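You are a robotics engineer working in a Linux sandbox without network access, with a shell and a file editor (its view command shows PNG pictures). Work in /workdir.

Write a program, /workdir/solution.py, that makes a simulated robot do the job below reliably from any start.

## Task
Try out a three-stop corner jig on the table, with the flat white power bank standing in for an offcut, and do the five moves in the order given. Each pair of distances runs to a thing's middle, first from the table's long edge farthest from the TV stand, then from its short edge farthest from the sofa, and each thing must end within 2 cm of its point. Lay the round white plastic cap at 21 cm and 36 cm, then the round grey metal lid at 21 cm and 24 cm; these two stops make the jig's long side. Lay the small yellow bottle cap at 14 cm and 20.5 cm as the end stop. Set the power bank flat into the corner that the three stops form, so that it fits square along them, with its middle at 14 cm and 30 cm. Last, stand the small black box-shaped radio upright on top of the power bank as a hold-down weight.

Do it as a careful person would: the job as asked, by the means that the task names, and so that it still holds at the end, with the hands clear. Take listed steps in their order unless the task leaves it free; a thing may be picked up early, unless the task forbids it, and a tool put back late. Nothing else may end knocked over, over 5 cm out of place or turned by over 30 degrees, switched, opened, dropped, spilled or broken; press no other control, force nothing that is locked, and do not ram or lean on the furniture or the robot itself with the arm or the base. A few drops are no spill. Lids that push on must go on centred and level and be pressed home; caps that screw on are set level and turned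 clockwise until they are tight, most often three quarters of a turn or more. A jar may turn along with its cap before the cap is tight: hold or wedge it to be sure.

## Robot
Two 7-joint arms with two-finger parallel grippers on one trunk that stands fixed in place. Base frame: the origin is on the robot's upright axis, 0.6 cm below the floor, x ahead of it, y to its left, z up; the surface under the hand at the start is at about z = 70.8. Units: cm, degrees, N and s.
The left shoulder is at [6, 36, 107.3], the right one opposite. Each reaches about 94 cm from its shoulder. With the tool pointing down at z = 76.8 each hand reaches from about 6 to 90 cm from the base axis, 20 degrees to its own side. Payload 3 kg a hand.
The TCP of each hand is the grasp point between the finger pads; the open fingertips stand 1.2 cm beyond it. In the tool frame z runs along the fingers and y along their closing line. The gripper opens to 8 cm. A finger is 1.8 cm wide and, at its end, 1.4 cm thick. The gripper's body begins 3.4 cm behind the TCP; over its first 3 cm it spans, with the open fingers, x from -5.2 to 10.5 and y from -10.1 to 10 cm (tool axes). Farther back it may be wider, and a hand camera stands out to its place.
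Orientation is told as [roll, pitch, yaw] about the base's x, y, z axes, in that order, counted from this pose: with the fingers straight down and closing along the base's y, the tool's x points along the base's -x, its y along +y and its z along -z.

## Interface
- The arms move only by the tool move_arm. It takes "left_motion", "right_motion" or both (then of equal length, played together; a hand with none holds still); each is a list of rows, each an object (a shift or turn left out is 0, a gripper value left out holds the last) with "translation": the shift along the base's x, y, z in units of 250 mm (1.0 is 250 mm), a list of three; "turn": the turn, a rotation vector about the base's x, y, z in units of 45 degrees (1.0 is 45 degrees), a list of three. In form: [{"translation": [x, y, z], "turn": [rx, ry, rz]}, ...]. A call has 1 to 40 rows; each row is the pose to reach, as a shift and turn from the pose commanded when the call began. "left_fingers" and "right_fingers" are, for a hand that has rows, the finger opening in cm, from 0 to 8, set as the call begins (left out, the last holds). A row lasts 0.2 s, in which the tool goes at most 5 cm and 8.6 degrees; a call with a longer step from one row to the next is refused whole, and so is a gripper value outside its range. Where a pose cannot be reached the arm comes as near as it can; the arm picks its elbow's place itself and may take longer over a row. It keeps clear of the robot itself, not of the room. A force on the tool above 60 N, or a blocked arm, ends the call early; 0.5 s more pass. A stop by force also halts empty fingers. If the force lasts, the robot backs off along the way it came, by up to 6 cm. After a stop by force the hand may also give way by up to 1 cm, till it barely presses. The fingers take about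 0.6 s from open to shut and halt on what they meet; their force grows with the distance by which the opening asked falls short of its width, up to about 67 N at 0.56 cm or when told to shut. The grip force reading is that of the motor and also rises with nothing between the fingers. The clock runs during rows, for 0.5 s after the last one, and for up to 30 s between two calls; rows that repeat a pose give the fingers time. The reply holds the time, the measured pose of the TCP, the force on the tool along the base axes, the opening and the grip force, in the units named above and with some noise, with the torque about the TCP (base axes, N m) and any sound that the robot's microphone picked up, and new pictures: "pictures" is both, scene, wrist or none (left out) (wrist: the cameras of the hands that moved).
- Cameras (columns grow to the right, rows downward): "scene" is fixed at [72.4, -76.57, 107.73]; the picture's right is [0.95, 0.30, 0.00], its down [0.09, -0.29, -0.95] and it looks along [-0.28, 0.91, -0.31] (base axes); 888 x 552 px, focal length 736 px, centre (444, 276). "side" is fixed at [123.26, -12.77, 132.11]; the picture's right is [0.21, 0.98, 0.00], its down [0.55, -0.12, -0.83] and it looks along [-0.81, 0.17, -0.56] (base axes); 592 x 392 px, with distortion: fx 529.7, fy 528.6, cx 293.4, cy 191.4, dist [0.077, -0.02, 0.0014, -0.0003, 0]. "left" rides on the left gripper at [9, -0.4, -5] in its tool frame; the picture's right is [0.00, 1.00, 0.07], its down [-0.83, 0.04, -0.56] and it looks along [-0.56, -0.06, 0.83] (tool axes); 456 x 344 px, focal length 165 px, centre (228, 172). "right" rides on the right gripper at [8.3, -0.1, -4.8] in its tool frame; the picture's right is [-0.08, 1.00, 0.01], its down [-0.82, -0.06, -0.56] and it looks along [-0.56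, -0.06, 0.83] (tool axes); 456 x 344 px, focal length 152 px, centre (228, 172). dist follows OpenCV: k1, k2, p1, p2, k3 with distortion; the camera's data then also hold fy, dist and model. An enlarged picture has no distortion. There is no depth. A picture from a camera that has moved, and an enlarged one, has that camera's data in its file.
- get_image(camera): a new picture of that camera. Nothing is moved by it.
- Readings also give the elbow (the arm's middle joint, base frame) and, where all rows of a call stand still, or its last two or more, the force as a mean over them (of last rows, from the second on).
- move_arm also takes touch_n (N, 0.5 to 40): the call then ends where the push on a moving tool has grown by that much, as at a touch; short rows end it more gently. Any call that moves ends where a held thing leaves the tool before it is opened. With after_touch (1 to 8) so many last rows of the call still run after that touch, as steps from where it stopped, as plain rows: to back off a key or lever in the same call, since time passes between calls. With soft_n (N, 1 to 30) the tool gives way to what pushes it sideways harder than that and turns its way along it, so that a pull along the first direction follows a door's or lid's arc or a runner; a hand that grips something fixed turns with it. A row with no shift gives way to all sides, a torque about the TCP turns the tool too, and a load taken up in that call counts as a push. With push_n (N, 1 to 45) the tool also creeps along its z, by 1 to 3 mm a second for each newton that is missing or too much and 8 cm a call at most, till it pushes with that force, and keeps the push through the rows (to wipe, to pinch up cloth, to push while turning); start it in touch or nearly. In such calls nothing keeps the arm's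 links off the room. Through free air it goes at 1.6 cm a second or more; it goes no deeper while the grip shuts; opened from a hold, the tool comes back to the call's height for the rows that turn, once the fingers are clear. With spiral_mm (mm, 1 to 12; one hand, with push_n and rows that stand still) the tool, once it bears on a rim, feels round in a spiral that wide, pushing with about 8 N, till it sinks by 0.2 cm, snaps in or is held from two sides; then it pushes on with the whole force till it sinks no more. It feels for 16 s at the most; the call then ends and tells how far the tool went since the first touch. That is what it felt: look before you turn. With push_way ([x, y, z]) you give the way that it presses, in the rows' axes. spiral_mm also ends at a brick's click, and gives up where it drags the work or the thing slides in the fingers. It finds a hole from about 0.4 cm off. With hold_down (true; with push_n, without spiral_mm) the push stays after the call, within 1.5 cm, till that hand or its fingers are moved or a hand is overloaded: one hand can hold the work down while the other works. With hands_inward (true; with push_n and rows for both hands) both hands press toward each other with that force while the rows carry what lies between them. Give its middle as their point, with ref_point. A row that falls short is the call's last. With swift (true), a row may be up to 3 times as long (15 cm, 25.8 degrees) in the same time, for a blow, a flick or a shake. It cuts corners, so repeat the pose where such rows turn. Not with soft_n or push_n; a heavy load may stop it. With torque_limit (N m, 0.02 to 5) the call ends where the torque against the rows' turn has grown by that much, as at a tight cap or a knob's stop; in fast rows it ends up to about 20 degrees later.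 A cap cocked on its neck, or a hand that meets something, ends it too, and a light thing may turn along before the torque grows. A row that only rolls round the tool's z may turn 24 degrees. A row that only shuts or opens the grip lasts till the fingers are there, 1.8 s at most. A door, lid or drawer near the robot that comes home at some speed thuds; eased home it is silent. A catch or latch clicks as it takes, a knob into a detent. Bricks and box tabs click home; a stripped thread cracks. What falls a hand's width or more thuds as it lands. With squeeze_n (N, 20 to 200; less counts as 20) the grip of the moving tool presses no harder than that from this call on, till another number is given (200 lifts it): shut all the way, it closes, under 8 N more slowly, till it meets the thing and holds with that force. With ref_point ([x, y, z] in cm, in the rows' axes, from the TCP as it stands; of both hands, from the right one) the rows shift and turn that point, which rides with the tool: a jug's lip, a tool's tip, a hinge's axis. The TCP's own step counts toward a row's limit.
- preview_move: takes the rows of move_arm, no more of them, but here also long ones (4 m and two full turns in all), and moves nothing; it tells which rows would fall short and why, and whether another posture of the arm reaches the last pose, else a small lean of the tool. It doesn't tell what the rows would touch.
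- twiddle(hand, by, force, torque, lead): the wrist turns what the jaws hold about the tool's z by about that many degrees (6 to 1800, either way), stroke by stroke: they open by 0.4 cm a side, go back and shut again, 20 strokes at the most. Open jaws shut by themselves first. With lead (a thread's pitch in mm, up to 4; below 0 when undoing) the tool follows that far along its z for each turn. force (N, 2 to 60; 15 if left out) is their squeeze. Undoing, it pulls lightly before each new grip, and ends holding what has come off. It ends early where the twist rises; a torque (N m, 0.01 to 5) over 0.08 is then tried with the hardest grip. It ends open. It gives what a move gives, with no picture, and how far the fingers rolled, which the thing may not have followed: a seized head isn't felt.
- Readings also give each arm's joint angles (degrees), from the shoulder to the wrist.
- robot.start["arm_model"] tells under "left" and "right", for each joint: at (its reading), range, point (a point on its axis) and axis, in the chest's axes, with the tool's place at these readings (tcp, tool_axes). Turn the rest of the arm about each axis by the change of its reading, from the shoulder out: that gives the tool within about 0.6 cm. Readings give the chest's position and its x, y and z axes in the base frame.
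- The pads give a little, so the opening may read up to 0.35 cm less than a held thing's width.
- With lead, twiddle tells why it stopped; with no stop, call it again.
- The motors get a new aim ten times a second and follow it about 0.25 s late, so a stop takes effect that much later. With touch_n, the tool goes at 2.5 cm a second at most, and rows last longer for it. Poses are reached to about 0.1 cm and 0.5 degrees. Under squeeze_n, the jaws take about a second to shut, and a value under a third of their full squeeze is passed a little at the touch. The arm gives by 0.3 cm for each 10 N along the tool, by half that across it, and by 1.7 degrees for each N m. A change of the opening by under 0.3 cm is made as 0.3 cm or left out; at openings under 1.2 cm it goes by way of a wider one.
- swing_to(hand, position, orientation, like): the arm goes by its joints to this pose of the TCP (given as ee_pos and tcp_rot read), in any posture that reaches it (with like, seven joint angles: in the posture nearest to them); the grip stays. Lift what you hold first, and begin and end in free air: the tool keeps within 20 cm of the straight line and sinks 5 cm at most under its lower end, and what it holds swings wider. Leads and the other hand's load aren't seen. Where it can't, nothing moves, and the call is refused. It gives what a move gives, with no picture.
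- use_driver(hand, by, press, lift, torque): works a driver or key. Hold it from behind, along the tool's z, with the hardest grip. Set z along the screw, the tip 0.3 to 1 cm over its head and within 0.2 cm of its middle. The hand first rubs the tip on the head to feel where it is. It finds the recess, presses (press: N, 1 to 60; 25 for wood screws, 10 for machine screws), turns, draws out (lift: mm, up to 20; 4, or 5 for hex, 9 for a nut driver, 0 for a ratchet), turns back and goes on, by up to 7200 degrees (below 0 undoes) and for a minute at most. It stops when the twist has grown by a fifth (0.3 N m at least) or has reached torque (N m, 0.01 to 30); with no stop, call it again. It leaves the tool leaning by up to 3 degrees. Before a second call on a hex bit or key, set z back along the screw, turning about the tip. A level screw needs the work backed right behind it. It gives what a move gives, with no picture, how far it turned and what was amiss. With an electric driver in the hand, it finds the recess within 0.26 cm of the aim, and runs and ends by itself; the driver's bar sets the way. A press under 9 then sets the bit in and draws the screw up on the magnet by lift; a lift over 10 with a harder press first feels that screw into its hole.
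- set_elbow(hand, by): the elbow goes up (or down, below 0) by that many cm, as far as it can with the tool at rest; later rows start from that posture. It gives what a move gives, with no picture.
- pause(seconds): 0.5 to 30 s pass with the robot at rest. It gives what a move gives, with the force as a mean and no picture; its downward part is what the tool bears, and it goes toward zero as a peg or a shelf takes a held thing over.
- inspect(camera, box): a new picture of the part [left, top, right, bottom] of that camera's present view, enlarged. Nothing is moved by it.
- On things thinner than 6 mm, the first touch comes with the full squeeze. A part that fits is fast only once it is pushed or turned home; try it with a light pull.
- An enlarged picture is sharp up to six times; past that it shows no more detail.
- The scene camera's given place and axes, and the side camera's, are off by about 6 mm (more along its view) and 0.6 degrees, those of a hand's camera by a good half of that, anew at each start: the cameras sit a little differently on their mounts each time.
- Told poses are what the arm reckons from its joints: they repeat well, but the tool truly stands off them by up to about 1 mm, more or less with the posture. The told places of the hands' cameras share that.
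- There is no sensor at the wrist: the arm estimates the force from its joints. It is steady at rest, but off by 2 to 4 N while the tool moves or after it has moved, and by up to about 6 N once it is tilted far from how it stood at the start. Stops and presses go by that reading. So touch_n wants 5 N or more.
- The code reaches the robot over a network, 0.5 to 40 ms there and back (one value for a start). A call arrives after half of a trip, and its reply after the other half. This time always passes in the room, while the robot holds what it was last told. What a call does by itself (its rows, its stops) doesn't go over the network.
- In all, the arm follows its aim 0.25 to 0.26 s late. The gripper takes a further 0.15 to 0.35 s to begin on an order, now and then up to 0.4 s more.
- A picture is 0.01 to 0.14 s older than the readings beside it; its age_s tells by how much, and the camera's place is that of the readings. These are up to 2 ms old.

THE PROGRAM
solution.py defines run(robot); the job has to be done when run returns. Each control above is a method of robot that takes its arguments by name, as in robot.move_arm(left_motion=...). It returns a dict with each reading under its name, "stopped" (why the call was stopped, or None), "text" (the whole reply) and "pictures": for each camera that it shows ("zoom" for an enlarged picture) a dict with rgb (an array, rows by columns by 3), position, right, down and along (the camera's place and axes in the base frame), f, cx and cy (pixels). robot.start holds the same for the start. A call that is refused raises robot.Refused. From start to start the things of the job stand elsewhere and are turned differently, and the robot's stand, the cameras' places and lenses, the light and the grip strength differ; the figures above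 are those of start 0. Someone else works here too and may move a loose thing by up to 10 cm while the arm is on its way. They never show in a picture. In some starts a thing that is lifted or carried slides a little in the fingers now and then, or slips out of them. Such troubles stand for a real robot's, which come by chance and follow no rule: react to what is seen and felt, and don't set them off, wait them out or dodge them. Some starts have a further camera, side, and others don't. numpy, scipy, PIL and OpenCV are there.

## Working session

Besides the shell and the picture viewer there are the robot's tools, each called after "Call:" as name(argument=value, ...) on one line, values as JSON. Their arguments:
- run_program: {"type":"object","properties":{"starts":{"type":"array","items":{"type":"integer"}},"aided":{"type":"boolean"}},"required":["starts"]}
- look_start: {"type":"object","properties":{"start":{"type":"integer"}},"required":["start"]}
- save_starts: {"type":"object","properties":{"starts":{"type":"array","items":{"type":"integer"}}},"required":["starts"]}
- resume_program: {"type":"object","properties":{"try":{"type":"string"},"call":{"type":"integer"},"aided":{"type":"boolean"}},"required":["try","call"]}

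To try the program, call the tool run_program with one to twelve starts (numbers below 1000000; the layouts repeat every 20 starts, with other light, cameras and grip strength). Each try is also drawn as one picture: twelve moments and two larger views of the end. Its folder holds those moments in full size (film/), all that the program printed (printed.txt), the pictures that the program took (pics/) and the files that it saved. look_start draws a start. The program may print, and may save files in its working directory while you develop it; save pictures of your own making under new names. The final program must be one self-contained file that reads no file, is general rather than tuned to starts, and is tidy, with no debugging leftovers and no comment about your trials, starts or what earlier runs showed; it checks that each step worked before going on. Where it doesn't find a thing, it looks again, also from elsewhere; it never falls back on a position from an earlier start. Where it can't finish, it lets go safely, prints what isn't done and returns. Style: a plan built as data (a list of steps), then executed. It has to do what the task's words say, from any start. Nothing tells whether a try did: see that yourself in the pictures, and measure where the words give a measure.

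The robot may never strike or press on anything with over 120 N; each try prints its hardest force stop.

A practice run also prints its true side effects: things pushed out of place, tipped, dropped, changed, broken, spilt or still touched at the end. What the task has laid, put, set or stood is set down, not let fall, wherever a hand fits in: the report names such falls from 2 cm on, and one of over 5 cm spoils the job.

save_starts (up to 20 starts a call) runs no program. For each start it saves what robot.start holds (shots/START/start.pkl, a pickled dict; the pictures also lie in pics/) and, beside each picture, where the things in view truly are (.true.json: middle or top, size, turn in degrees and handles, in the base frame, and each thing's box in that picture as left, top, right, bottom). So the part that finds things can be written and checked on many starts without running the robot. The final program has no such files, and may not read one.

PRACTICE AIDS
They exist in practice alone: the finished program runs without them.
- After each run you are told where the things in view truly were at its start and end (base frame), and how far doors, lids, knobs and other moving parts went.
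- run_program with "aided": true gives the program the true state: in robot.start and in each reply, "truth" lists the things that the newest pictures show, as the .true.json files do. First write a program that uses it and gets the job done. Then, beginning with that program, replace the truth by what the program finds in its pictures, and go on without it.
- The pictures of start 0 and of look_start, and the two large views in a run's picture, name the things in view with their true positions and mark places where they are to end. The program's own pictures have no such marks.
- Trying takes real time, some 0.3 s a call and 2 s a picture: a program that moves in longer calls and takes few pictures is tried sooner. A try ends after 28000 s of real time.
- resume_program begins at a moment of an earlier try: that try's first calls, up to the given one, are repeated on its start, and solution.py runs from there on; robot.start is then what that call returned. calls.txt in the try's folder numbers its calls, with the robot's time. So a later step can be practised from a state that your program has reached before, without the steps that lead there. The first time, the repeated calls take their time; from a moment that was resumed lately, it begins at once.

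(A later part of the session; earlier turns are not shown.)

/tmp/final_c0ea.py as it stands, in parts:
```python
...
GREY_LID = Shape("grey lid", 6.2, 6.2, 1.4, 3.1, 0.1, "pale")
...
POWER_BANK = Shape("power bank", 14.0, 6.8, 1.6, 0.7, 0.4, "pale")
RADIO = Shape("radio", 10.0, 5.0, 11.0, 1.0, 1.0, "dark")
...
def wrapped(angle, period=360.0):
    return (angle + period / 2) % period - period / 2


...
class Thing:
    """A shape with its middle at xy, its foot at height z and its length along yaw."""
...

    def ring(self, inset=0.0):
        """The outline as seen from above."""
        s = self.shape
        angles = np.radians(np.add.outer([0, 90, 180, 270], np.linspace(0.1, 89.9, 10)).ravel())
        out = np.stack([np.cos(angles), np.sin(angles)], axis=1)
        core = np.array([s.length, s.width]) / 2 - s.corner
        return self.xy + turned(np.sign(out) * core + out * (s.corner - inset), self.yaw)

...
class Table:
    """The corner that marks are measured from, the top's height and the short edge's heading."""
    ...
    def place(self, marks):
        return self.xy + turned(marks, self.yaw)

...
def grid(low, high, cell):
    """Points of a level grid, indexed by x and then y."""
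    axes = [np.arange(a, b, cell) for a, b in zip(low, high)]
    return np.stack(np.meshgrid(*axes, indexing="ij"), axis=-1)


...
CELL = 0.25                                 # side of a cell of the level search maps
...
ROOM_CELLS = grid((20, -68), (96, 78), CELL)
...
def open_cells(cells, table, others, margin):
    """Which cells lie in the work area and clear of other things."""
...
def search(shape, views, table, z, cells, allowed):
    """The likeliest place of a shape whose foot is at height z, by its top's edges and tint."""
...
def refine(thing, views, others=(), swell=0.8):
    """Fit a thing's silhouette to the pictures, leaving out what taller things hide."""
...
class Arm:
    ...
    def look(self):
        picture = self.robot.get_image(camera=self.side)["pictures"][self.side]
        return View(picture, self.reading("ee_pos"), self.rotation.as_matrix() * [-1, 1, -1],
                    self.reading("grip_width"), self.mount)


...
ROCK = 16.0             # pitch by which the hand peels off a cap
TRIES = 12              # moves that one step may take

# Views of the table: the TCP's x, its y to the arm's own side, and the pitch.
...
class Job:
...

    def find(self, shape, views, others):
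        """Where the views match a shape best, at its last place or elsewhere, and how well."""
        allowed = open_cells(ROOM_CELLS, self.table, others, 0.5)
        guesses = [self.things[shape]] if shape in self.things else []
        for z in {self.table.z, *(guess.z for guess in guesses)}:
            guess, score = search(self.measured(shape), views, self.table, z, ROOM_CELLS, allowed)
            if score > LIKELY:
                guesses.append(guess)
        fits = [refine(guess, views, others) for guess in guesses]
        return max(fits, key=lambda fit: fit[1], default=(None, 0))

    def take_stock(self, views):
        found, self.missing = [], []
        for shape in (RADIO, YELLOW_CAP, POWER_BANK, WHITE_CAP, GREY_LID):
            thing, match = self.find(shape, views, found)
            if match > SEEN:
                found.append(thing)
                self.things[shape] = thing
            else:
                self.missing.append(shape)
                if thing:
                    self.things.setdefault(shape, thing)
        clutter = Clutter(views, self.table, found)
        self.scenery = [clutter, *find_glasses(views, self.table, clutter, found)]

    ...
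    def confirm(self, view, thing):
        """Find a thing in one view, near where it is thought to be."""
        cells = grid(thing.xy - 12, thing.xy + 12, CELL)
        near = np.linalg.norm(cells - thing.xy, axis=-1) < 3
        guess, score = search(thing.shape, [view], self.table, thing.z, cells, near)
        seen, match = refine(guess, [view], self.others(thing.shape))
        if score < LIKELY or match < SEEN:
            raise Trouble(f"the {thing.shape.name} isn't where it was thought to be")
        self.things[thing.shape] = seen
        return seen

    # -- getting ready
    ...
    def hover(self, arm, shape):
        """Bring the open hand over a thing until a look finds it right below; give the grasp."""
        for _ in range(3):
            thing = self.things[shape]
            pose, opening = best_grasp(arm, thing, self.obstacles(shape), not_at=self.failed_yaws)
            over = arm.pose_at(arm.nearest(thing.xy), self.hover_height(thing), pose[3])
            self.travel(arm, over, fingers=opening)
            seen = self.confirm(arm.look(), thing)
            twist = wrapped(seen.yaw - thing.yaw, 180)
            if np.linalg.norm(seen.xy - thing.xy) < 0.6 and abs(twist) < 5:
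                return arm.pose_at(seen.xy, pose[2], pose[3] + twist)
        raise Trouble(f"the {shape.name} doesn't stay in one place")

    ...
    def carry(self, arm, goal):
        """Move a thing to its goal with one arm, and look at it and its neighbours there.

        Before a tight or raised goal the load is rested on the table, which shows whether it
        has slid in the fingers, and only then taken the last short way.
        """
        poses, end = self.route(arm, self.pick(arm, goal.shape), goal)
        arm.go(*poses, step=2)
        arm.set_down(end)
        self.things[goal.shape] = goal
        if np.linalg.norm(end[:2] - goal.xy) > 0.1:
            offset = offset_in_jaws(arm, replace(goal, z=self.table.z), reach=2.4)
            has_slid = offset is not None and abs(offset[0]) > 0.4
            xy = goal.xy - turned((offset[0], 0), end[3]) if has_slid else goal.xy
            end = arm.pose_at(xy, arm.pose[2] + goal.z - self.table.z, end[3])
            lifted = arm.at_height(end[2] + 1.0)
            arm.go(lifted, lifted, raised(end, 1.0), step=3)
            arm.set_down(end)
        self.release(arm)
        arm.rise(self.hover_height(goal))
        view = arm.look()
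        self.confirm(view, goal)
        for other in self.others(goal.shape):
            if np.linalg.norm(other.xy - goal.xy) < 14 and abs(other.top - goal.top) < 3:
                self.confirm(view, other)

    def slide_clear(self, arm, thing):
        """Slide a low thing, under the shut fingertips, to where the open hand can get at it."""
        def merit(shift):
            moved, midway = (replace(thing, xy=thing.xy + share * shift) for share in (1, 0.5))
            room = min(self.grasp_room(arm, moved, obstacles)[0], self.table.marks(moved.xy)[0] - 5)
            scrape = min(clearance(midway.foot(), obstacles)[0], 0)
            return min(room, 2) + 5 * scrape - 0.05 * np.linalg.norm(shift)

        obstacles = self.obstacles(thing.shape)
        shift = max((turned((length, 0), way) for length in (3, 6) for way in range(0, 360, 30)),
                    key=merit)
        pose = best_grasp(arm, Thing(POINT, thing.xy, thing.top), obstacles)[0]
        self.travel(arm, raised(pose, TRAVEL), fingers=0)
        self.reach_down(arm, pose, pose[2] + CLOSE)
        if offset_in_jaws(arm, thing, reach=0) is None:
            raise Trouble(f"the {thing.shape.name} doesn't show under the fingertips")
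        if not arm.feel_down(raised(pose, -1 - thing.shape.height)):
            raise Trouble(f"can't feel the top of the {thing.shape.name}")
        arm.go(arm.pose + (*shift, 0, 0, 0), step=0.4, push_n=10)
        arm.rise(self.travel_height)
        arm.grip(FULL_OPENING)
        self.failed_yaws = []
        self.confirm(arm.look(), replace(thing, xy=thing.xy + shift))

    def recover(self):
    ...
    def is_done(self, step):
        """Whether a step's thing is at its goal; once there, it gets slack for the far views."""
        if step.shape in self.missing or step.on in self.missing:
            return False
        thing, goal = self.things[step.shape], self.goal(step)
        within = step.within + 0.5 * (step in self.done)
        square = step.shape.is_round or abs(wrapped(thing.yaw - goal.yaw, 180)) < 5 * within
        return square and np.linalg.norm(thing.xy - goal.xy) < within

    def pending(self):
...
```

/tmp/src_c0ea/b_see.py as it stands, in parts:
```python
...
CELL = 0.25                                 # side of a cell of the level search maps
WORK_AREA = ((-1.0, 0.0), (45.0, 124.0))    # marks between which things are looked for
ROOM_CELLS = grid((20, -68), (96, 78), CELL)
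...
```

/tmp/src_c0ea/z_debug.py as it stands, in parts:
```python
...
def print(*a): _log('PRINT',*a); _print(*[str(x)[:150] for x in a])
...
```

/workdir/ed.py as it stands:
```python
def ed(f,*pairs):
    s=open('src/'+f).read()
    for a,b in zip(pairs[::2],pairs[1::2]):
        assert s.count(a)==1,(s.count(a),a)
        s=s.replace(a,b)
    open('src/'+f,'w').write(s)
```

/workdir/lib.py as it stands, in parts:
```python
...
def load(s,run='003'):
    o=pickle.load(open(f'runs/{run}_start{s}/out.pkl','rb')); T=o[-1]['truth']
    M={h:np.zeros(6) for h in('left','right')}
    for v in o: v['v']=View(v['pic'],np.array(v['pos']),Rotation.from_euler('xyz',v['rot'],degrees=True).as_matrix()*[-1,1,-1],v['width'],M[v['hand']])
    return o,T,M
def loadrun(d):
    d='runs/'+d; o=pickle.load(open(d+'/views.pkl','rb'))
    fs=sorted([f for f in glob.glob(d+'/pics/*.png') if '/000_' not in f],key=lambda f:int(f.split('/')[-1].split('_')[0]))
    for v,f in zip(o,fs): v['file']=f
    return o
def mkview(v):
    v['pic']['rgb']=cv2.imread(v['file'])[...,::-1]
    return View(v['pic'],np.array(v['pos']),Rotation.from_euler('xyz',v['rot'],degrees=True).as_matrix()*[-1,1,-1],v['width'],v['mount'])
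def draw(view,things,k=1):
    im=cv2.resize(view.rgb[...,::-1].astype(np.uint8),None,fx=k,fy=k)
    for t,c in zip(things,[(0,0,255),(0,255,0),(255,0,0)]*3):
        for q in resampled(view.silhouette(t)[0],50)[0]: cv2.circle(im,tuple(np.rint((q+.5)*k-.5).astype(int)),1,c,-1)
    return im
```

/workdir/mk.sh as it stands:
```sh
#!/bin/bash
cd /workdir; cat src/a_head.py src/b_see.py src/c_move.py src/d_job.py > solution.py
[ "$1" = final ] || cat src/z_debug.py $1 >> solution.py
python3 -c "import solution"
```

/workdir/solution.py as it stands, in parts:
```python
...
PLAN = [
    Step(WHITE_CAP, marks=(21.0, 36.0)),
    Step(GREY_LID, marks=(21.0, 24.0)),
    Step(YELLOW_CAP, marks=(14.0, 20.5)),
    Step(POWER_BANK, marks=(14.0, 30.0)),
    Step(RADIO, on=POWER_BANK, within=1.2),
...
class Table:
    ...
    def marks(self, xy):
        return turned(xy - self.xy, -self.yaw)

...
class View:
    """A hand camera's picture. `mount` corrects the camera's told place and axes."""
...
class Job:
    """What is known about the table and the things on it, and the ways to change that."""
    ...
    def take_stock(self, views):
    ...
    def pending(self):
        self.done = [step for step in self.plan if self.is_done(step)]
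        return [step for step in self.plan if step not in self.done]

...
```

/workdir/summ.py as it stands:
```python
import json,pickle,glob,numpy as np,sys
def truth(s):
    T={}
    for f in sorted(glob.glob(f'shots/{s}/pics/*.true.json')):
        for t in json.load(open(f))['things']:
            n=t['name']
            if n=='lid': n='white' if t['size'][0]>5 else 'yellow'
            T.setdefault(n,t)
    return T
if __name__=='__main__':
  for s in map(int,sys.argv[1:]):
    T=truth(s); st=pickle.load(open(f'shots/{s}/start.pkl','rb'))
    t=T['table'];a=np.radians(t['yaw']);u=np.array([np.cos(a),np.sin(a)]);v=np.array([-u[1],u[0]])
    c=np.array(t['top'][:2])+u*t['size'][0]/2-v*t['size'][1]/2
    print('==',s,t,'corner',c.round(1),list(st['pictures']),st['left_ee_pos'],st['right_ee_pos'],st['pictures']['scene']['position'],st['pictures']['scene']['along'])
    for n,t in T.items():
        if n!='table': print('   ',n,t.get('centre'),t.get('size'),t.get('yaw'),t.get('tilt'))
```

```bash
cd /workdir && ./mk.sh final; for s in 22021 55084; do echo == $s; grep -v "  move\|best_grasp\|grasp_room\|blocker\|hemmed\|grip " runs/031_start$s/log.txt | cut -c1-190 | tail -62; grep fit_mount runs/031_start$s/log.txt | cut -c1-200; done
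```

```text
== 22021
278s #146 refine () -> (<white cap [ 60.44 -17.46] z70.43 y0.0> 0.70)
278s #146 search (grey lid (v45)) -> (<grey lid [ 59.36 -29.74] z70.43 y0.0> 0.55)
278s #146 refine () -> (<grey lid [ 59.52 -30.17] z70.43 y0.0> 0.63)
278s #146 >> advance ( <radio [ 52.94 -22.89] z72.03 y84.5> (white cap grey lid yellow cap power bank))
278s #146 >> carry ( right <radio [ 52.94 -22.89] z72.03 y84.5>)
287s #149 search (radio (v46)) -> (<radio [45.36 23.4 ] z70.43 y-62.0> 0.99)
287s #149 refine () -> (<radio [45.29 23.53] z70.43 y-65.0> 0.73)
294s #152 refine () -> (<radio [47.47 18.64] z70.43 y-64.0> 0.38)
294s #152 refine () -> (<radio [46.9  19.78] z70.43 y-65.0> 0.41)
294s #152 refine () -> (<radio [46.98 19.62] z70.43 y-64.8> 0.40)
294s #152 refine () -> (<radio [46.41 20.78] z70.43 y-66.2> 0.45)
294s #152 refine () -> (<radio [46.03 21.68] z70.43 y-65.5> 0.49)
294s #152 refine () -> (<radio [45.46 22.87] z70.43 y-66.5> 0.57)
294s #152 refine () -> (<radio [45.24 23.6 ] z70.43 y-65.2> 0.70)
294s #152 refine () -> (<radio [45.14 23.67] z70.43 y-65.7> 0.68)
294s #152 refine () -> (<radio [45.25 23.6 ] z70.43 y-65.5> 0.70)
294s #152 refine () -> (<radio [44.22 25.83] z70.43 y-67.5> 0.50)
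294s #152 refine () -> (<radio [44.17 25.92] z70.43 y-67.5> 0.50)
294s #152 refine () -> (<radio [43.88 26.65] z70.43 y-67.5> 0.51)
294s #152 refine () -> (<radio [43.88 26.63] z70.43 y-67.6> 0.50)
294s #152 refine () -> (<radio [43.19 27.74] z70.43 y-64.2> 0.46)
294s #152 refine () -> (<radio [43.16 28.36] z70.43 y-70.4> 0.47)
294s #152 offset_in_jaws (right <radio [45.29 23.53] z70.43 y-65.0>) -> [0.09 0.01]
301s #154 route 26 max lift 1.4 [[2, 75], [11, 67], [13, 56], [14, 45]]
306s #155    TRUE small radio [54.2, -2.4, 77.3] -86.0 1
308s #156    TRUE small radio [54.2, -9.6, 77.2] -95.0 0
311s #157    TRUE small radio [54.1, -9.7, 75.9] -95.0 0
311s #158 refine () -> (<radio [ 53.1  -10.88] z70.43 y83.7> 0.48)
311s #158 refine () -> (<radio [ 53.52 -10.89] z70.43 y83.3> 0.42)
311s #158 refine () -> (<radio [54.09 -9.7 ] z70.43 y85.3> 0.77)
311s #158 refine () -> (<radio [54.02 -9.68] z70.43 y86.5> 0.76)
311s #158 refine () -> (<radio [53.93 -9.64] z70.43 y88.4> 0.78)
311s #158 refine () -> (<radio [54.79 -7.53] z70.43 y89.1> 0.56)
311s #158 refine () -> (<radio [55.02 -7.66] z70.43 y86.6> 0.55)
311s #158 offset_in_jaws (right <radio [ 52.94 -22.89] z70.43 y84.5>) -> [-0.22  0.15]
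313s #159    TRUE small radio [53.0, -23.1, 78.5] -95.0 0
316s #160    TRUE small radio [52.9, -23.1, 77.5] -95.0 0
320s #163 search (radio (v49)) -> (<radio [ 52.94 -23.14] z72.03 y82.0> 1.07)
320s #163 refine () -> (<radio [ 52.91 -23.11] z72.03 y84.4> 0.84)
320s #163 >> survey ()
339s #180 search (radio (v50 v51 v52 v53 v54 v55 v56 v57)) -> (<radio [ 53.   -23.25] z72.03 y86.0> 0.82)
339s #180 search (radio (v50 v51 v52 v53 v54 v55 v56 v57)) -> (<radio [ 52.75 -24.  ] z70.43 y82.0> 0.65)
339s #180 refine () -> (<radio [ 53.02 -23.13] z72.03 y84.4> 0.77)
339s #180 refine () -> (<radio [ 53.01 -23.14] z72.03 y84.9> 0.77)
339s #180 refine () -> (<radio [ 52.96 -23.03] z70.43 y84.4> 0.46)
339s #180 search (yellow cap (v50 v51 v52 v53 v54 v55 v56 v57)) -> (<yellow cap [ 52.  -32.5] z70.43 y0.0> 0.50)
339s #180 refine () -> (<yellow cap [ 51.97 -32.2 ] z70.43 y0.0> 0.77)
339s #180 refine () -> (<yellow cap [ 52.04 -32.24] z70.43 y0.0> 0.77)
339s #180 search (power bank (v50 v51 v52 v53 v54 v55 v56 v57)) -> (<power bank [53.75 67.  ] z70.43 y-6.0> 0.27)
339s #180 refine () -> (<power bank [ 52.98 -22.9 ] z70.43 y83.9> 0.59)
339s #180 refine () -> (<power bank [53.82 66.89] z70.43 y-3.8> 0.46)
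339s #180 search (white cap (v50 v51 v52 v53 v54 v55 v56 v57)) -> (<white cap [ 60.5  -17.25] z70.43 y0.0> 0.44)
339s #180 refine () -> (<white cap [ 60.46 -17.47] z70.43 y0.0> 0.69)
339s #180 refine () -> (<white cap [ 60.48 -17.49] z70.43 y0.0> 0.69)
339s #180 search (grey lid (v50 v51 v52 v53 v54 v55 v56 v57)) -> (<grey lid [49.75 68.  ] z70.43 y0.0> 0.22)
339s #180 refine () -> (<grey lid [ 59.3  -29.89] z70.43 y0.0> 0.55)
339s #180 refine () -> (<grey lid [49.82 67.89] z70.43 y0.0> 0.35)
339s #180 search (glass (v50 v51 v52 v53 v54 v55 v56 v57)) -> (<glass [81.75 -8.  ] z70.43 y0.0> 0.28)
339s #180 search (glass (v50 v51 v52 v53 v54 v55 v56 v57)) -> (<glass [82.25  2.  ] z70.43 y0.0> 0.23)
339s #180 search (glass (v50 v51 v52 v53 v54 v55 v56 v57)) -> (<glass [76.   6.5] z70.43 y0.0> 0.08)
339s #180 >> recover ()
348s #181 END <table [ 36.27 -51.44] z70.43 y-5.01> [array([-0.33,  0.47, -0.46,  0.13, -0.02,  0.07]), array([ 0.22,  0.37,  0.28,  0.11, -0.2 ,  0.11])] [('radio', array([14.21, 29.67])), 
62s #41 fit_mount ((v8 v9 v10 v11 v12 v13 v14) <yellow cap [52.96 -9.42] z70.43 y0.0>) -> True
82s #56 fit_mount ((v15 v16 v17 v18 v19 v20 v21) <yellow cap [52.96 -9.42] z70.43 y0.0>) -> True
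== 55084
304s #158 search (white cap (v48)) -> (<white cap [ 54.5  -23.26] z69.82 y0.0> 0.71)
304s #158 refine () -> (<white cap [ 54.61 -23.29] z69.82 y0.0> 0.76)
304s #158 search (grey lid (v48)) -> (<grey lid [ 53.35 -35.75] z69.82 y0.0> 0.54)
304s #158 refine () -> (<grey lid [ 53.47 -36.11] z69.82 y0.0> 0.67)
304s #158 >> advance ( <radio [ 47.14 -28.68] z71.42 y84.5> (white cap grey lid yellow cap power bank))
304s #158 >> carry ( right <radio [ 47.14 -28.68] z71.42 y84.5>)
312s #161 search (radio (v49)) -> (<radio [59.68 -1.77] z69.82 y86.0> 1.08)
312s #161 refine () -> (<radio [59.68 -1.8 ] z69.82 y85.1> 0.84)
320s #164 refine () -> (<radio [59.35 -6.96] z69.82 y87.0> 0.37)
320s #164 refine () -> (<radio [59.33 -7.27] z69.82 y86.9> 0.36)
320s #164 refine () -> (<radio [59.41 -6.05] z69.82 y86.9> 0.39)
320s #164 refine () -> (<radio [59.44 -5.5 ] z69.82 y86.3> 0.41)
320s #164 refine () -> (<radio [59.57 -3.45] z69.82 y87.1> 0.44)
320s #164 refine () -> (<radio [59.52 -3.29] z69.82 y85.6> 0.47)
320s #164 refine () -> (<radio [59.71 -1.55] z69.82 y85.6> 0.74)
320s #164 refine () -> (<radio [59.7  -1.51] z69.82 y85.9> 0.75)
320s #164 refine () -> (<radio [59.71 -1.49] z69.82 y85.5> 0.74)
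320s #164 refine () -> (<radio [59.72 -1.39] z69.82 y85.6> 0.73)
320s #164 refine () -> (<radio [60.73  0.68] z69.82 y84.0> 0.44)
320s #164 refine () -> (<radio [60.79  1.08] z69.82 y85.5> 0.43)
320s #164 refine () -> (<radio [59.89  1.56] z69.82 y85.1> 0.46)
320s #164 refine () -> (<radio [59.95  2.32] z69.82 y85.2> 0.42)
320s #164 refine () -> (<radio [60.12  4.45] z69.82 y85.4> 0.45)
320s #164 offset_in_jaws (right <radio [59.68 -1.8 ] z69.82 y85.1>) -> [0.36 0.07]
327s #166 route 13 max lift 1.4 [[24, 58], [17, 48]]
331s #167    TRUE small radio [48.5, -15.1, 76.8] 84.0 1
335s #168    TRUE small radio [48.5, -15.1, 75.3] 84.0 0
335s #169 refine () -> (<radio [ 48.43 -16.63] z69.82 y83.9> 0.30)
335s #169 refine () -> (<radio [ 47.63 -16.6 ] z69.82 y82.3> 0.46)
335s #169 refine () -> (<radio [ 48.74 -14.97] z69.82 y81.4> 0.78)
335s #169 refine () -> (<radio [ 48.76 -14.96] z69.82 y81.3> 0.78)
335s #169 refine () -> (<radio [ 48.76 -14.95] z69.82 y81.0> 0.78)
335s #169 refine () -> (<radio [ 48.54 -14.19] z69.82 y80.3> 0.62)
335s #169 refine () -> (<radio [ 48.11 -13.21] z69.82 y82.6> 0.53)
335s #169 offset_in_jaws (right <radio [ 47.14 -28.68] z69.82 y84.5>) -> [ 0.3  -0.18]
337s #170    TRUE small radio [47.1, -28.6, 77.9] 84.0 0
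340s #171    TRUE small radio [47.1, -28.6, 76.9] 84.0 0
344s #174 search (radio (v52)) -> (<radio [ 47.14 -28.68] z71.42 y82.0> 1.08)
344s #174 refine () -> (<radio [ 47.16 -28.6 ] z71.42 y84.1> 0.85)
344s #174 >> survey ()
364s #191 search (radio (v53 v54 v55 v56 v57 v58 v59 v60)) -> (<radio [ 47.   -28.25] z69.82 y82.0> 0.67)
364s #191 search (radio (v53 v54 v55 v56 v57 v58 v59 v60)) -> (<radio [ 47.25 -28.5 ] z71.42 y82.0> 0.93)
364s #191 refine () -> (<radio [ 47.2  -28.59] z71.42 y84.0> 0.80)
364s #191 refine () -> (<radio [ 46.78 -27.8 ] z69.82 y85.2> 0.39)
364s #191 refine () -> (<radio [ 47.19 -28.56] z71.42 y84.2> 0.81)
364s #191 search (yellow cap (v53 v54 v55 v56 v57 v58 v59 v60)) -> (<yellow cap [ 46. -38.] z69.82 y0.0> 0.55)
364s #191 refine () -> (<yellow cap [ 46.13 -37.92] z69.82 y0.0> 0.83)
364s #191 refine () -> (<yellow cap [ 46.1  -37.93] z69.82 y0.0> 0.84)
364s #191 search (power bank (v53 v54 v55 v56 v57 v58 v59 v60)) -> (<power bank [49.25 61.25] z69.82 y-6.0> 0.28)
364s #191 refine () -> (<power bank [ 47.24 -28.62] z69.82 y84.3> 0.73)
364s #191 refine () -> (<power bank [48.56 61.41] z69.82 y-4.8> 0.40)
364s #191 search (white cap (v53 v54 v55 v56 v57 v58 v59 v60)) -> (<white cap [ 54.75 -23.  ] z69.82 y0.0> 0.42)
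364s #191 refine () -> (<white cap [ 54.64 -23.3 ] z69.82 y0.0> 0.68)
364s #191 refine () -> (<white cap [ 54.64 -23.31] z69.82 y0.0> 0.68)
364s #191 search (grey lid (v53 v54 v55 v56 v57 v58 v59 v60)) -> (<grey lid [ 53.5 -35.5] z69.82 y0.0> 0.26)
364s #191 refine () -> (<grey lid [ 53.44 -35.55] z69.82 y0.0> 0.55)
364s #191 refine () -> (<grey lid [ 53.36 -35.56] z69.82 y0.0> 0.54)
364s #191 search (glass (v53 v54 v55 v56 v57 v58 v59 v60)) -> (<glass [ 75.75 -15.25] z69.82 y0.0> 0.32)
364s #191 search (glass (v53 v54 v55 v56 v57 v58 v59 v60)) -> (<glass [73.25 -4.75] z69.82 y0.0> 0.26)
364s #191 search (glass (v53 v54 v55 v56 v57 v58 v59 v60)) -> (<glass [69.    1.75] z69.82 y0.0> 0.08)
364s #191 >> recover ()
373s #192 END <table [ 30.23 -57.09] z69.82 y-5.50> [array([-0.16,  0.29, -0.37, -0.03, -0.1 , -0.47]), array([ 0.13,  0.09,  0.12,  0.19, -0.07,  0.3 ])] [('radio', array([14.14, 30.02])), 
62s #41 fit_mount ((v8 v9 v10 v11 v12 v13 v14) <yellow cap [ 49.43 -15.76] z69.82 y0.0>) -> True
82s #56 fit_mount ((v15 v16 v17 v18 v19 v20 v21) <yellow cap [ 49.43 -15.76] z69.82 y0.0>) -> True
```

```bash
cd /workdir && cat > t7.py <<'E'
from lib import *
import json
def view28(run,f,like):
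    v=dict(like); v['pic']=json.load(open(f'runs/{run}/pics/{f}.json')); v['file']=f'runs/{run}/pics/{f}.png'
    print(f,np.subtract(v['pic']['position'],like['pic']['position']),end=' ')
    return mkview(v)
o=loadrun('031_start22021')
V=[view28('028_start22021',f,l) for f,l in zip('197_right 199_right 201_right 203_right 206_left 208_left 210_left 212_left'.split(),o[-8:])]
print()
tab=Table(np.array([36.27,-51.44]),70.43,-5.01)
radio,m=refine(Thing(RADIO,np.array([53,-23.]),72.03,84.4),V); print('radio',radio.xy,radio.yaw,m)
ims=[]
for d in ((0,0),(0,.15),(0,-.15),(.1,0),(-.1,0)):
  for yaw in (84,85,86):
    b,m=refine(Thing(POWER_BANK,np.array([52.9,-22.9])+d,70.43,yaw),V,[radio]); print('bank',d,yaw,b.xy-(52.8,-22.9),round(b.yaw,1),round(m,2))
g,s=search(POWER_BANK,V,tab,tab.z,ROOM_CELLS,open_cells(ROOM_CELLS,tab,[radio],.5)); print(g.xy,g.yaw,s,refine(g,V,[radio])[1])
o=loadrun('031_start55084')
v=view28('028_start55084','204_left',o[48]); print()
tab=Table(np.array([30.23,-57.09]),69.82,-5.5)
t=Thing(GREY_LID,np.array([53.3,-35.6]),69.82)
cells=grid(t.xy-12,t.xy+12,CELL)
g,s=search(GREY_LID,[v],tab,tab.z,cells,np.linalg.norm(cells-t.xy,axis=-1)<3); r,m=refine(g,[v]); print('lid search',g.xy,s,'refine',r.xy,m,'goal',tab.place((21,24)))
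cv2.imwrite('v/a.png',draw(v,[r,Thing(GREY_LID,np.array([53.2,-35.6]),69.82)],5)[500:1200,900:1800])
E
python3 t7.py; python3 - <<'E'
from summ import truth
for s in range(0,20,2):
    T=truth(s); print(s,[T[n]['size'] for n in ('white','small tin lid','yellow','power bank','small radio')])
E
```

```text
197_right [-0.09  0.01 -0.08] 199_right [ 0.06 -0.03  0.21] 201_right [ 0.02  0.   -0.04] 203_right [-0.04 -0.15  0.02] 206_left [ 0.03 -0.01  0.09] 208_left [-0.02  0.1  -0.11] 210_left [-0.02 -0.05  0.03] 212_left [ 0.04 -0.11  0.05] 
radio [ 53.03 -22.97] 84.20952380952382 0.7866638944851414
bank (0, 0) 84 [-0.67 -0.08] 79.9 0.56
bank (0, 0) 85 [-0.94 -0.07] 82.5 0.55
bank (0, 0) 86 [-0.83 -0.07] 81.0 0.55
bank (0, 0.15) 84 [-0.72 -0.13] 80.5 0.56
bank (0, 0.15) 85 [-0.7  -0.06] 80.1 0.56
bank (0, 0.15) 86 [-0.88 -0.1 ] 82.3 0.56
bank (0, -0.15) 84 [-0.66 -0.1 ] 79.3 0.56
bank (0, -0.15) 85 [-0.82 -0.08] 81.4 0.55
bank (0, -0.15) 86 [-0.82 -0.08] 81.0 0.55
bank (0.1, 0) 84 [-0.72 -0.15] 80.3 0.57
bank (0.1, 0) 85 [-0.76 -0.07] 80.9 0.55
bank (0.1, 0) 86 [ 0.15 -0.05] 83.0 0.57
bank (-0.1, 0) 84 [-0.82 -0.07] 80.8 0.55
bank (-0.1, 0) 85 [-0.95  0.01] 82.1 0.57
bank (-0.1, 0) 86 [-0.95  0.02] 82.3 0.57
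[53.75 67.  ] -6 0.2677767872810364 0.47107071256961175
204_left [ 0.1  -0.09  0.02] 
lid search [ 53.3 -35.6] 0.5401983261108398 refine [ 53.44 -36.09] 0.6317352927143378 goal [ 53.43 -35.21]
0 [[6.2, 6.2, 3.0], [6.2, 6.2, 1.4], [4.1, 4.1, 1.5], [6.8, 14.0, 1.6], [10.0, 5.0, 11.0]]
2 [[6.2, 6.2, 3.0], [6.2, 6.2, 1.4], [4.1, 4.1, 1.5], [6.8, 14.0, 1.6], [10.0, 5.0, 11.0]]
4 [[6.2, 6.2, 3.0], [6.2, 6.2, 1.4], [4.1, 4.1, 1.5], [6.8, 14.0, 1.6], [10.0, 5.0, 11.0]]
6 [[6.2, 6.2, 3.0], [6.2, 6.2, 1.4], [4.1, 4.1, 1.5], [6.8, 14.0, 1.6], [10.0, 5.0, 11.0]]
8 [[6.2, 6.2, 3.0], [6.2, 6.2, 1.4], [4.1, 4.1, 1.5], [6.8, 14.0, 1.6], [10.0, 5.0, 11.0]]
10 [[6.2, 6.2, 3.0], [6.2, 6.2, 1.4], [4.1, 4.1, 1.5], [6.8, 14.0, 1.6], [10.0, 5.0, 11.0]]
12 [[6.2, 6.2, 3.0], [6.2, 6.2, 1.4], [4.1, 4.1, 1.5], [6.8, 14.0, 1.6], [10.0, 5.0, 11.0]]
14 [[6.2, 6.2, 3.0], [6.2, 6.2, 1.4], [4.1, 4.1, 1.5], [6.8, 14.0, 1.6], [10.0, 5.0, 11.0]]
16 [[6.2, 6.2, 3.0], [6.2, 6.2, 1.4], [4.1, 4.1, 1.5], [6.8, 14.0, 1.6], [10.0, 5.0, 11.0]]
18 [[6.2, 6.2, 3.0], [6.2, 6.2, 1.4], [4.1, 4.1, 1.5], [6.8, 14.0, 1.6], [10.0, 5.0, 11.0]]
```

View /workdir/v/a.png

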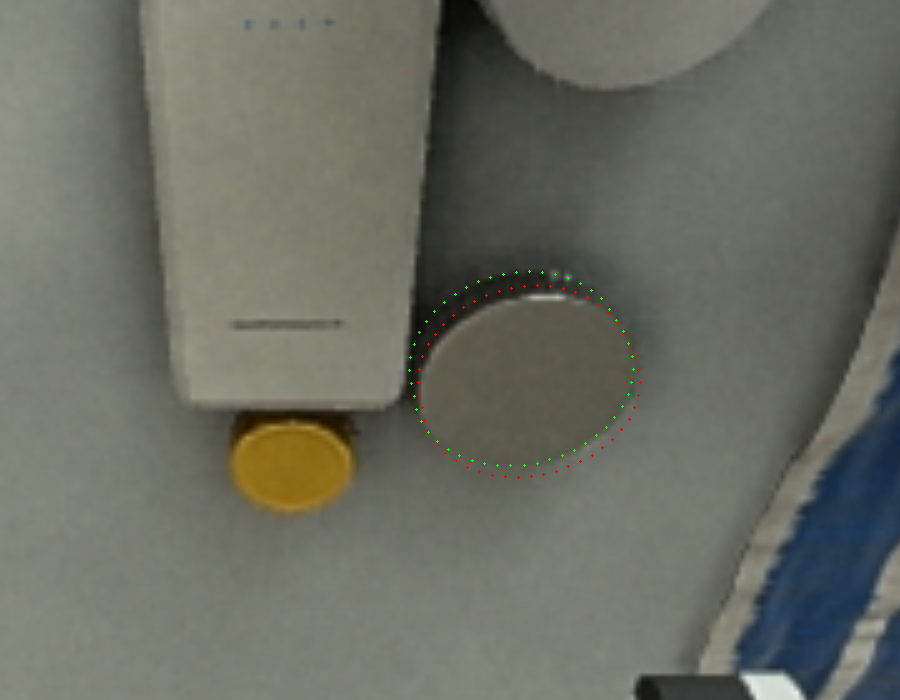

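```bash
cd /workdir && diff -rq src /tmp/src_c0ea; python3 - <<'E'
from ed import ed
ed('a_head.py',
'''    def ring(self, inset=0.0):
''','''    def is_near(self, other, within):
        """Whether it is so many cm from another thing, and turned by under 6 degrees for each."""
        square = self.shape.is_round or abs(wrapped(self.yaw - other.yaw, 180)) < 6 * within
        return square and np.linalg.norm(self.xy - other.xy) < within

    def ring(self, inset=0.0):
''')
ed('d_job.py',
'''TRIES = 12              # moves that one step may take
''','''GLIMPSE = 1.2           # by how much a far or slanting view may misplace a thing
TRIES = 12              # moves that one step may take
''',
'''    def find(self, shape, views, others):
''','''    def has_stayed(self, thing):
        """Whether a far or slanting view shows a laid thing where it was left."""
        is_laid = any(step.shape == thing.shape for step in self.done)
        return is_laid and thing.is_near(self.things[thing.shape], GLIMPSE)

    def note_glimpse(self, thing):
        if not self.has_stayed(thing):
            self.things[thing.shape] = thing

    def find(self, shape, views, others):
''',
'''        return max(fits, key=lambda fit: fit[1], default=(None, 0))
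''','''        return max(fits, key=lambda fit: fit[1] + 0.1 * self.has_stayed(fit[0]), default=(None, 0))
''',
'''                found.append(thing)
                self.things[shape] = thing
''','''                self.note_glimpse(thing)
                found.append(self.things[shape])
''',
'''        self.things[thing.shape] = seen
        return seen
''','''        return seen
''',
'''            seen = self.confirm(arm.look(), thing)
''','''            seen = self.things[shape] = self.confirm(arm.look(), thing)
''',
'''        self.confirm(view, goal)
''','''        self.things[goal.shape] = self.confirm(view, goal)
''',
'''                self.confirm(view, other)
''','''                self.note_glimpse(self.confirm(view, other))
''',
'''        self.confirm(arm.look(), replace(thing, xy=thing.xy + shift))
''','''        self.things[thing.shape] = self.confirm(arm.look(), replace(thing, xy=thing.xy + shift))
''',
'''        """Whether a step's thing is at its goal; once there, it gets slack for the far views."""
        if step.shape in self.missing or step.on in self.missing:
            return False
        thing, goal = self.things[step.shape], self.goal(step)
        within = step.within + 0.5 * (step in self.done)
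        square = step.shape.is_round or abs(wrapped(thing.yaw - goal.yaw, 180)) < 5 * within
        return square and np.linalg.norm(thing.xy - goal.xy) < within
''','''        if step.shape in self.missing or step.on in self.missing:
            return False
        return self.things[step.shape].is_near(self.goal(step), step.within)
''')
E
./mk.sh final; md5sum solution.py; awk 'length>100' solution.py; diff /tmp/final_c0ea.py solution.py; python3 -m pyflakes solution.py 2>&1 | head
```

```text
41523e296815c5881a1cd7c05a0e0710  solution.py
109a110,114
>     def is_near(self, other, within):
>         """Whether it is so many cm from another thing, and turned by under 6 degrees for each."""
>         square = self.shape.is_round or abs(wrapped(self.yaw - other.yaw, 180)) < 6 * within
>         return square and np.linalg.norm(self.xy - other.xy) < within
> 
695a701
> GLIMPSE = 1.2           # by how much a far or slanting view may misplace a thing
741a748,756
>     def has_stayed(self, thing):
>         """Whether a far or slanting view shows a laid thing where it was left."""
>         is_laid = any(step.shape == thing.shape for step in self.done)
>         return is_laid and thing.is_near(self.things[thing.shape], GLIMPSE)
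> 
>     def note_glimpse(self, thing):
>         if not self.has_stayed(thing):
>             self.things[thing.shape] = thing
> 
751c766
<         return max(fits, key=lambda fit: fit[1], default=(None, 0))
---
>         return max(fits, key=lambda fit: fit[1] + 0.1 * self.has_stayed(fit[0]), default=(None, 0))
758,759c773,774
<                 found.append(thing)
<                 self.things[shape] = thing
---
>                 self.note_glimpse(thing)
>                 found.append(self.things[shape])
787d801
<         self.things[thing.shape] = seen
883c897
<             seen = self.confirm(arm.look(), thing)
---
>             seen = self.things[shape] = self.confirm(arm.look(), thing)
976c990
<         self.confirm(view, goal)
---
>         self.things[goal.shape] = self.confirm(view, goal)
979c993
<                 self.confirm(view, other)
---
>                 self.note_glimpse(self.confirm(view, other))
1003c1017
<         self.confirm(arm.look(), replace(thing, xy=thing.xy + shift))
---
>         self.things[thing.shape] = self.confirm(arm.look(), replace(thing, xy=thing.xy + shift))
1031d1044
<         """Whether a step's thing is at its goal; once there, it gets slack for the far views."""
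1034,1037c1047
<         thing, goal = self.things[step.shape], self.goal(step)
<         within = step.within + 0.5 * (step in self.done)
<         square = step.shape.is_round or abs(wrapped(thing.yaw - goal.yaw, 180)) < 5 * within
<         return square and np.linalg.norm(thing.xy - goal.xy) < within
---
>         return self.things[step.shape].is_near(self.goal(step), step.within)
python3.13: No module named pyflakes
```

```bash
cd /workdir && md5sum solution.py && cat > t8.py <<'E'
import json,pickle,glob,cv2,types
from solution import *
import solution as S
np.set_printoptions(precision=2,suppress=True)
def mk(run,f,v):
    p=json.load(open(f'runs/{run}/pics/{f}.json')); p['rgb']=cv2.imread(f'runs/{run}/pics/{f}.png')[...,::-1]
    return View(p,np.array(v['pos']),Rotation.from_euler('xyz',v['rot'],degrees=True).as_matrix()*[-1,1,-1],v['width'],v['mount'])
o=pickle.load(open('runs/031_start22021/views.pkl','rb'))
V=[mk('028_start22021',f,l) for f,l in zip('197_right 199_right 201_right 203_right 206_left 208_left 210_left 212_left'.split(),o[-8:])]
def trial(i=None,d=(0,0)):
    plan=[replace(s,marks=tuple(np.add(s.marks,d))) if k==i else s for k,s in enumerate(PLAN)]
    j=Job(types.SimpleNamespace(start={},Refused=KeyError),plan)
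    j.table=Table(np.array([36.27,-51.44]),70.43,-5.01)
    for s in plan: j.things[s.shape]=j.goal(s)
    assert not j.pending()
    j.take_stock(V)
    print(None if i is None else PLAN[i].shape.name,d,'-> open:',[s.shape.name for s in j.pending()],'missing',[s.name for s in j.missing], '' if i is None else j.table.marks(j.things[PLAN[i].shape].xy),flush=True)
trial()
for i in range(4):
    for d in ((2,0),(0,2),(-2,0),(0,-2)): trial(i,d)
E
python3 t8.py
```

```text
41523e296815c5881a1cd7c05a0e0710  solution.py
None (0, 0) -> open: [] missing [] 
white cap (2, 0) -> open: ['white cap'] missing [] [21.12 35.92]
white cap (0, 2) -> open: ['white cap'] missing [] [21.12 35.92]
white cap (-2, 0) -> open: ['white cap'] missing [] [21.12 35.92]
white cap (0, -2) -> open: ['white cap'] missing [] [21.12 35.92]
grey lid (2, 0) -> open: ['grey lid'] missing ['grey lid'] [23. 24.]
grey lid (0, 2) -> open: ['grey lid'] missing ['grey lid'] [21. 26.]
grey lid (-2, 0) -> open: ['grey lid'] missing ['grey lid'] [19. 24.]
grey lid (0, -2) -> open: ['grey lid'] missing ['grey lid'] [21. 22.]
yellow cap (2, 0) -> open: ['yellow cap'] missing [] [13.96 20.48]
yellow cap (0, 2) -> open: ['yellow cap'] missing [] [13.96 20.48]
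yellow cap (-2, 0) -> open: ['yellow cap'] missing [] [13.96 20.48]
yellow cap (0, -2) -> open: ['yellow cap'] missing [] [13.96 20.48]
power bank (2, 0) -> open: ['power bank', 'radio'] missing [] [  6.99 119.73]
power bank (0, 2) -> open: ['power bank', 'radio'] missing ['power bank'] [14. 32.]
power bank (-2, 0) -> open: ['radio'] missing [] [12. 30.]
power bank (0, -2) -> open: ['power bank', 'radio'] missing [] [12.98 29.04]
```

```bash
cd /workdir && python3 - <<'E'
from summ import truth
import numpy as np,os
for s in sorted(map(int,os.listdir('shots'))):
    T=truth(s); t=T['table']; y=np.radians(t['yaw']); u=np.array([np.cos(y),np.sin(y)]); v=np.array([-u[1],u[0]])
    c=np.array(t['top'][:2])+u*t['size'][0]/2-v*t['size'][1]/2
    print(s,t['size'],[(int((np.array(T[n]['centre'][:2])-c)@v),int(-(np.array(T[n]['centre'][:2])-c)@u)) for n in ('white','small tin lid','yellow','power bank','small radio') if n in T])
E
```

```text
0 [124.1, 91.0] [(24, 49), (9, 52), (14, 44), (24, 74), (10, 97)]
1 [124.1, 91.0] [(23, 50), (11, 51), (13, 43), (16, 77), (2, 75)]
2 [124.1, 91.0] [(22, 48), (11, 51), (15, 41), (23, 61), (20, 79)]
3 [124.1, 91.0] [(23, 49), (9, 52), (14, 41), (16, 84), (13, 62)]
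4 [124.1, 91.0] [(24, 50), (11, 50), (15, 42), (23, 80), (15, 65)]
5 [124.1, 91.0] [(24, 48), (9, 51), (15, 43), (22, 67), (11, 98)]
6 [124.1, 91.0] [(22, 48), (9, 52), (13, 41), (3, 79), (15, 91)]
7 [124.1, 91.0] [(22, 48), (10, 50), (15, 42), (11, 63), (18, 89)]
8 [124.1, 91.0] [(23, 48), (10, 50), (13, 42), (7, 67), (7, 84)]
9 [124.1, 91.0] [(23, 50), (9, 51), (15, 41), (11, 79), (14, 97)]
10 [124.1, 91.0] [(24, 49), (9, 52), (13, 42), (19, 73), (4, 89)]
11 [124.1, 91.0] [(22, 49), (11, 50), (15, 41), (20, 71), (8, 91)]
12 [124.1, 91.0] [(22, 48), (11, 50), (13, 41), (9, 63), (20, 85)]
13 [124.1, 91.0] [(22, 49), (9, 50), (13, 42), (6, 81), (23, 84)]
14 [124.1, 91.0] [(22, 49), (10, 52), (15, 43), (22, 89), (7, 66)]
15 [124.1, 91.0] [(23, 50), (9, 51), (13, 42), (15, 69), (5, 90)]
16 [124.1, 91.0] [(22, 49), (11, 50), (15, 42), (11, 79), (5, 65)]
17 [124.1, 91.0] [(24, 49), (10, 52), (13, 41), (17, 69), (5, 82)]
18 [124.1, 91.0] [(22, 50), (10, 50), (14, 41), (16, 62), (12, 99)]
19 [124.1, 91.0] [(23, 48), (11, 51), (13, 43), (17, 68), (3, 62)]
```

```bash
cd /workdir && python3 - <<'E'
from ed import ed
ed('b_see.py','(45.0, 124.0))','(45.0, 116.0))')
E
./mk.sh final; md5sum solution.py; python3 -c "print([s%20 for s in (130010,141031,152052,163073,174094,185115,196136,207157,218178,229199)])"
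```

```text
d0dd4d5e2c828990cd2d6c2365d7cfe9  solution.py
[10, 11, 12, 13, 14, 15, 16, 17, 18, 19]
```

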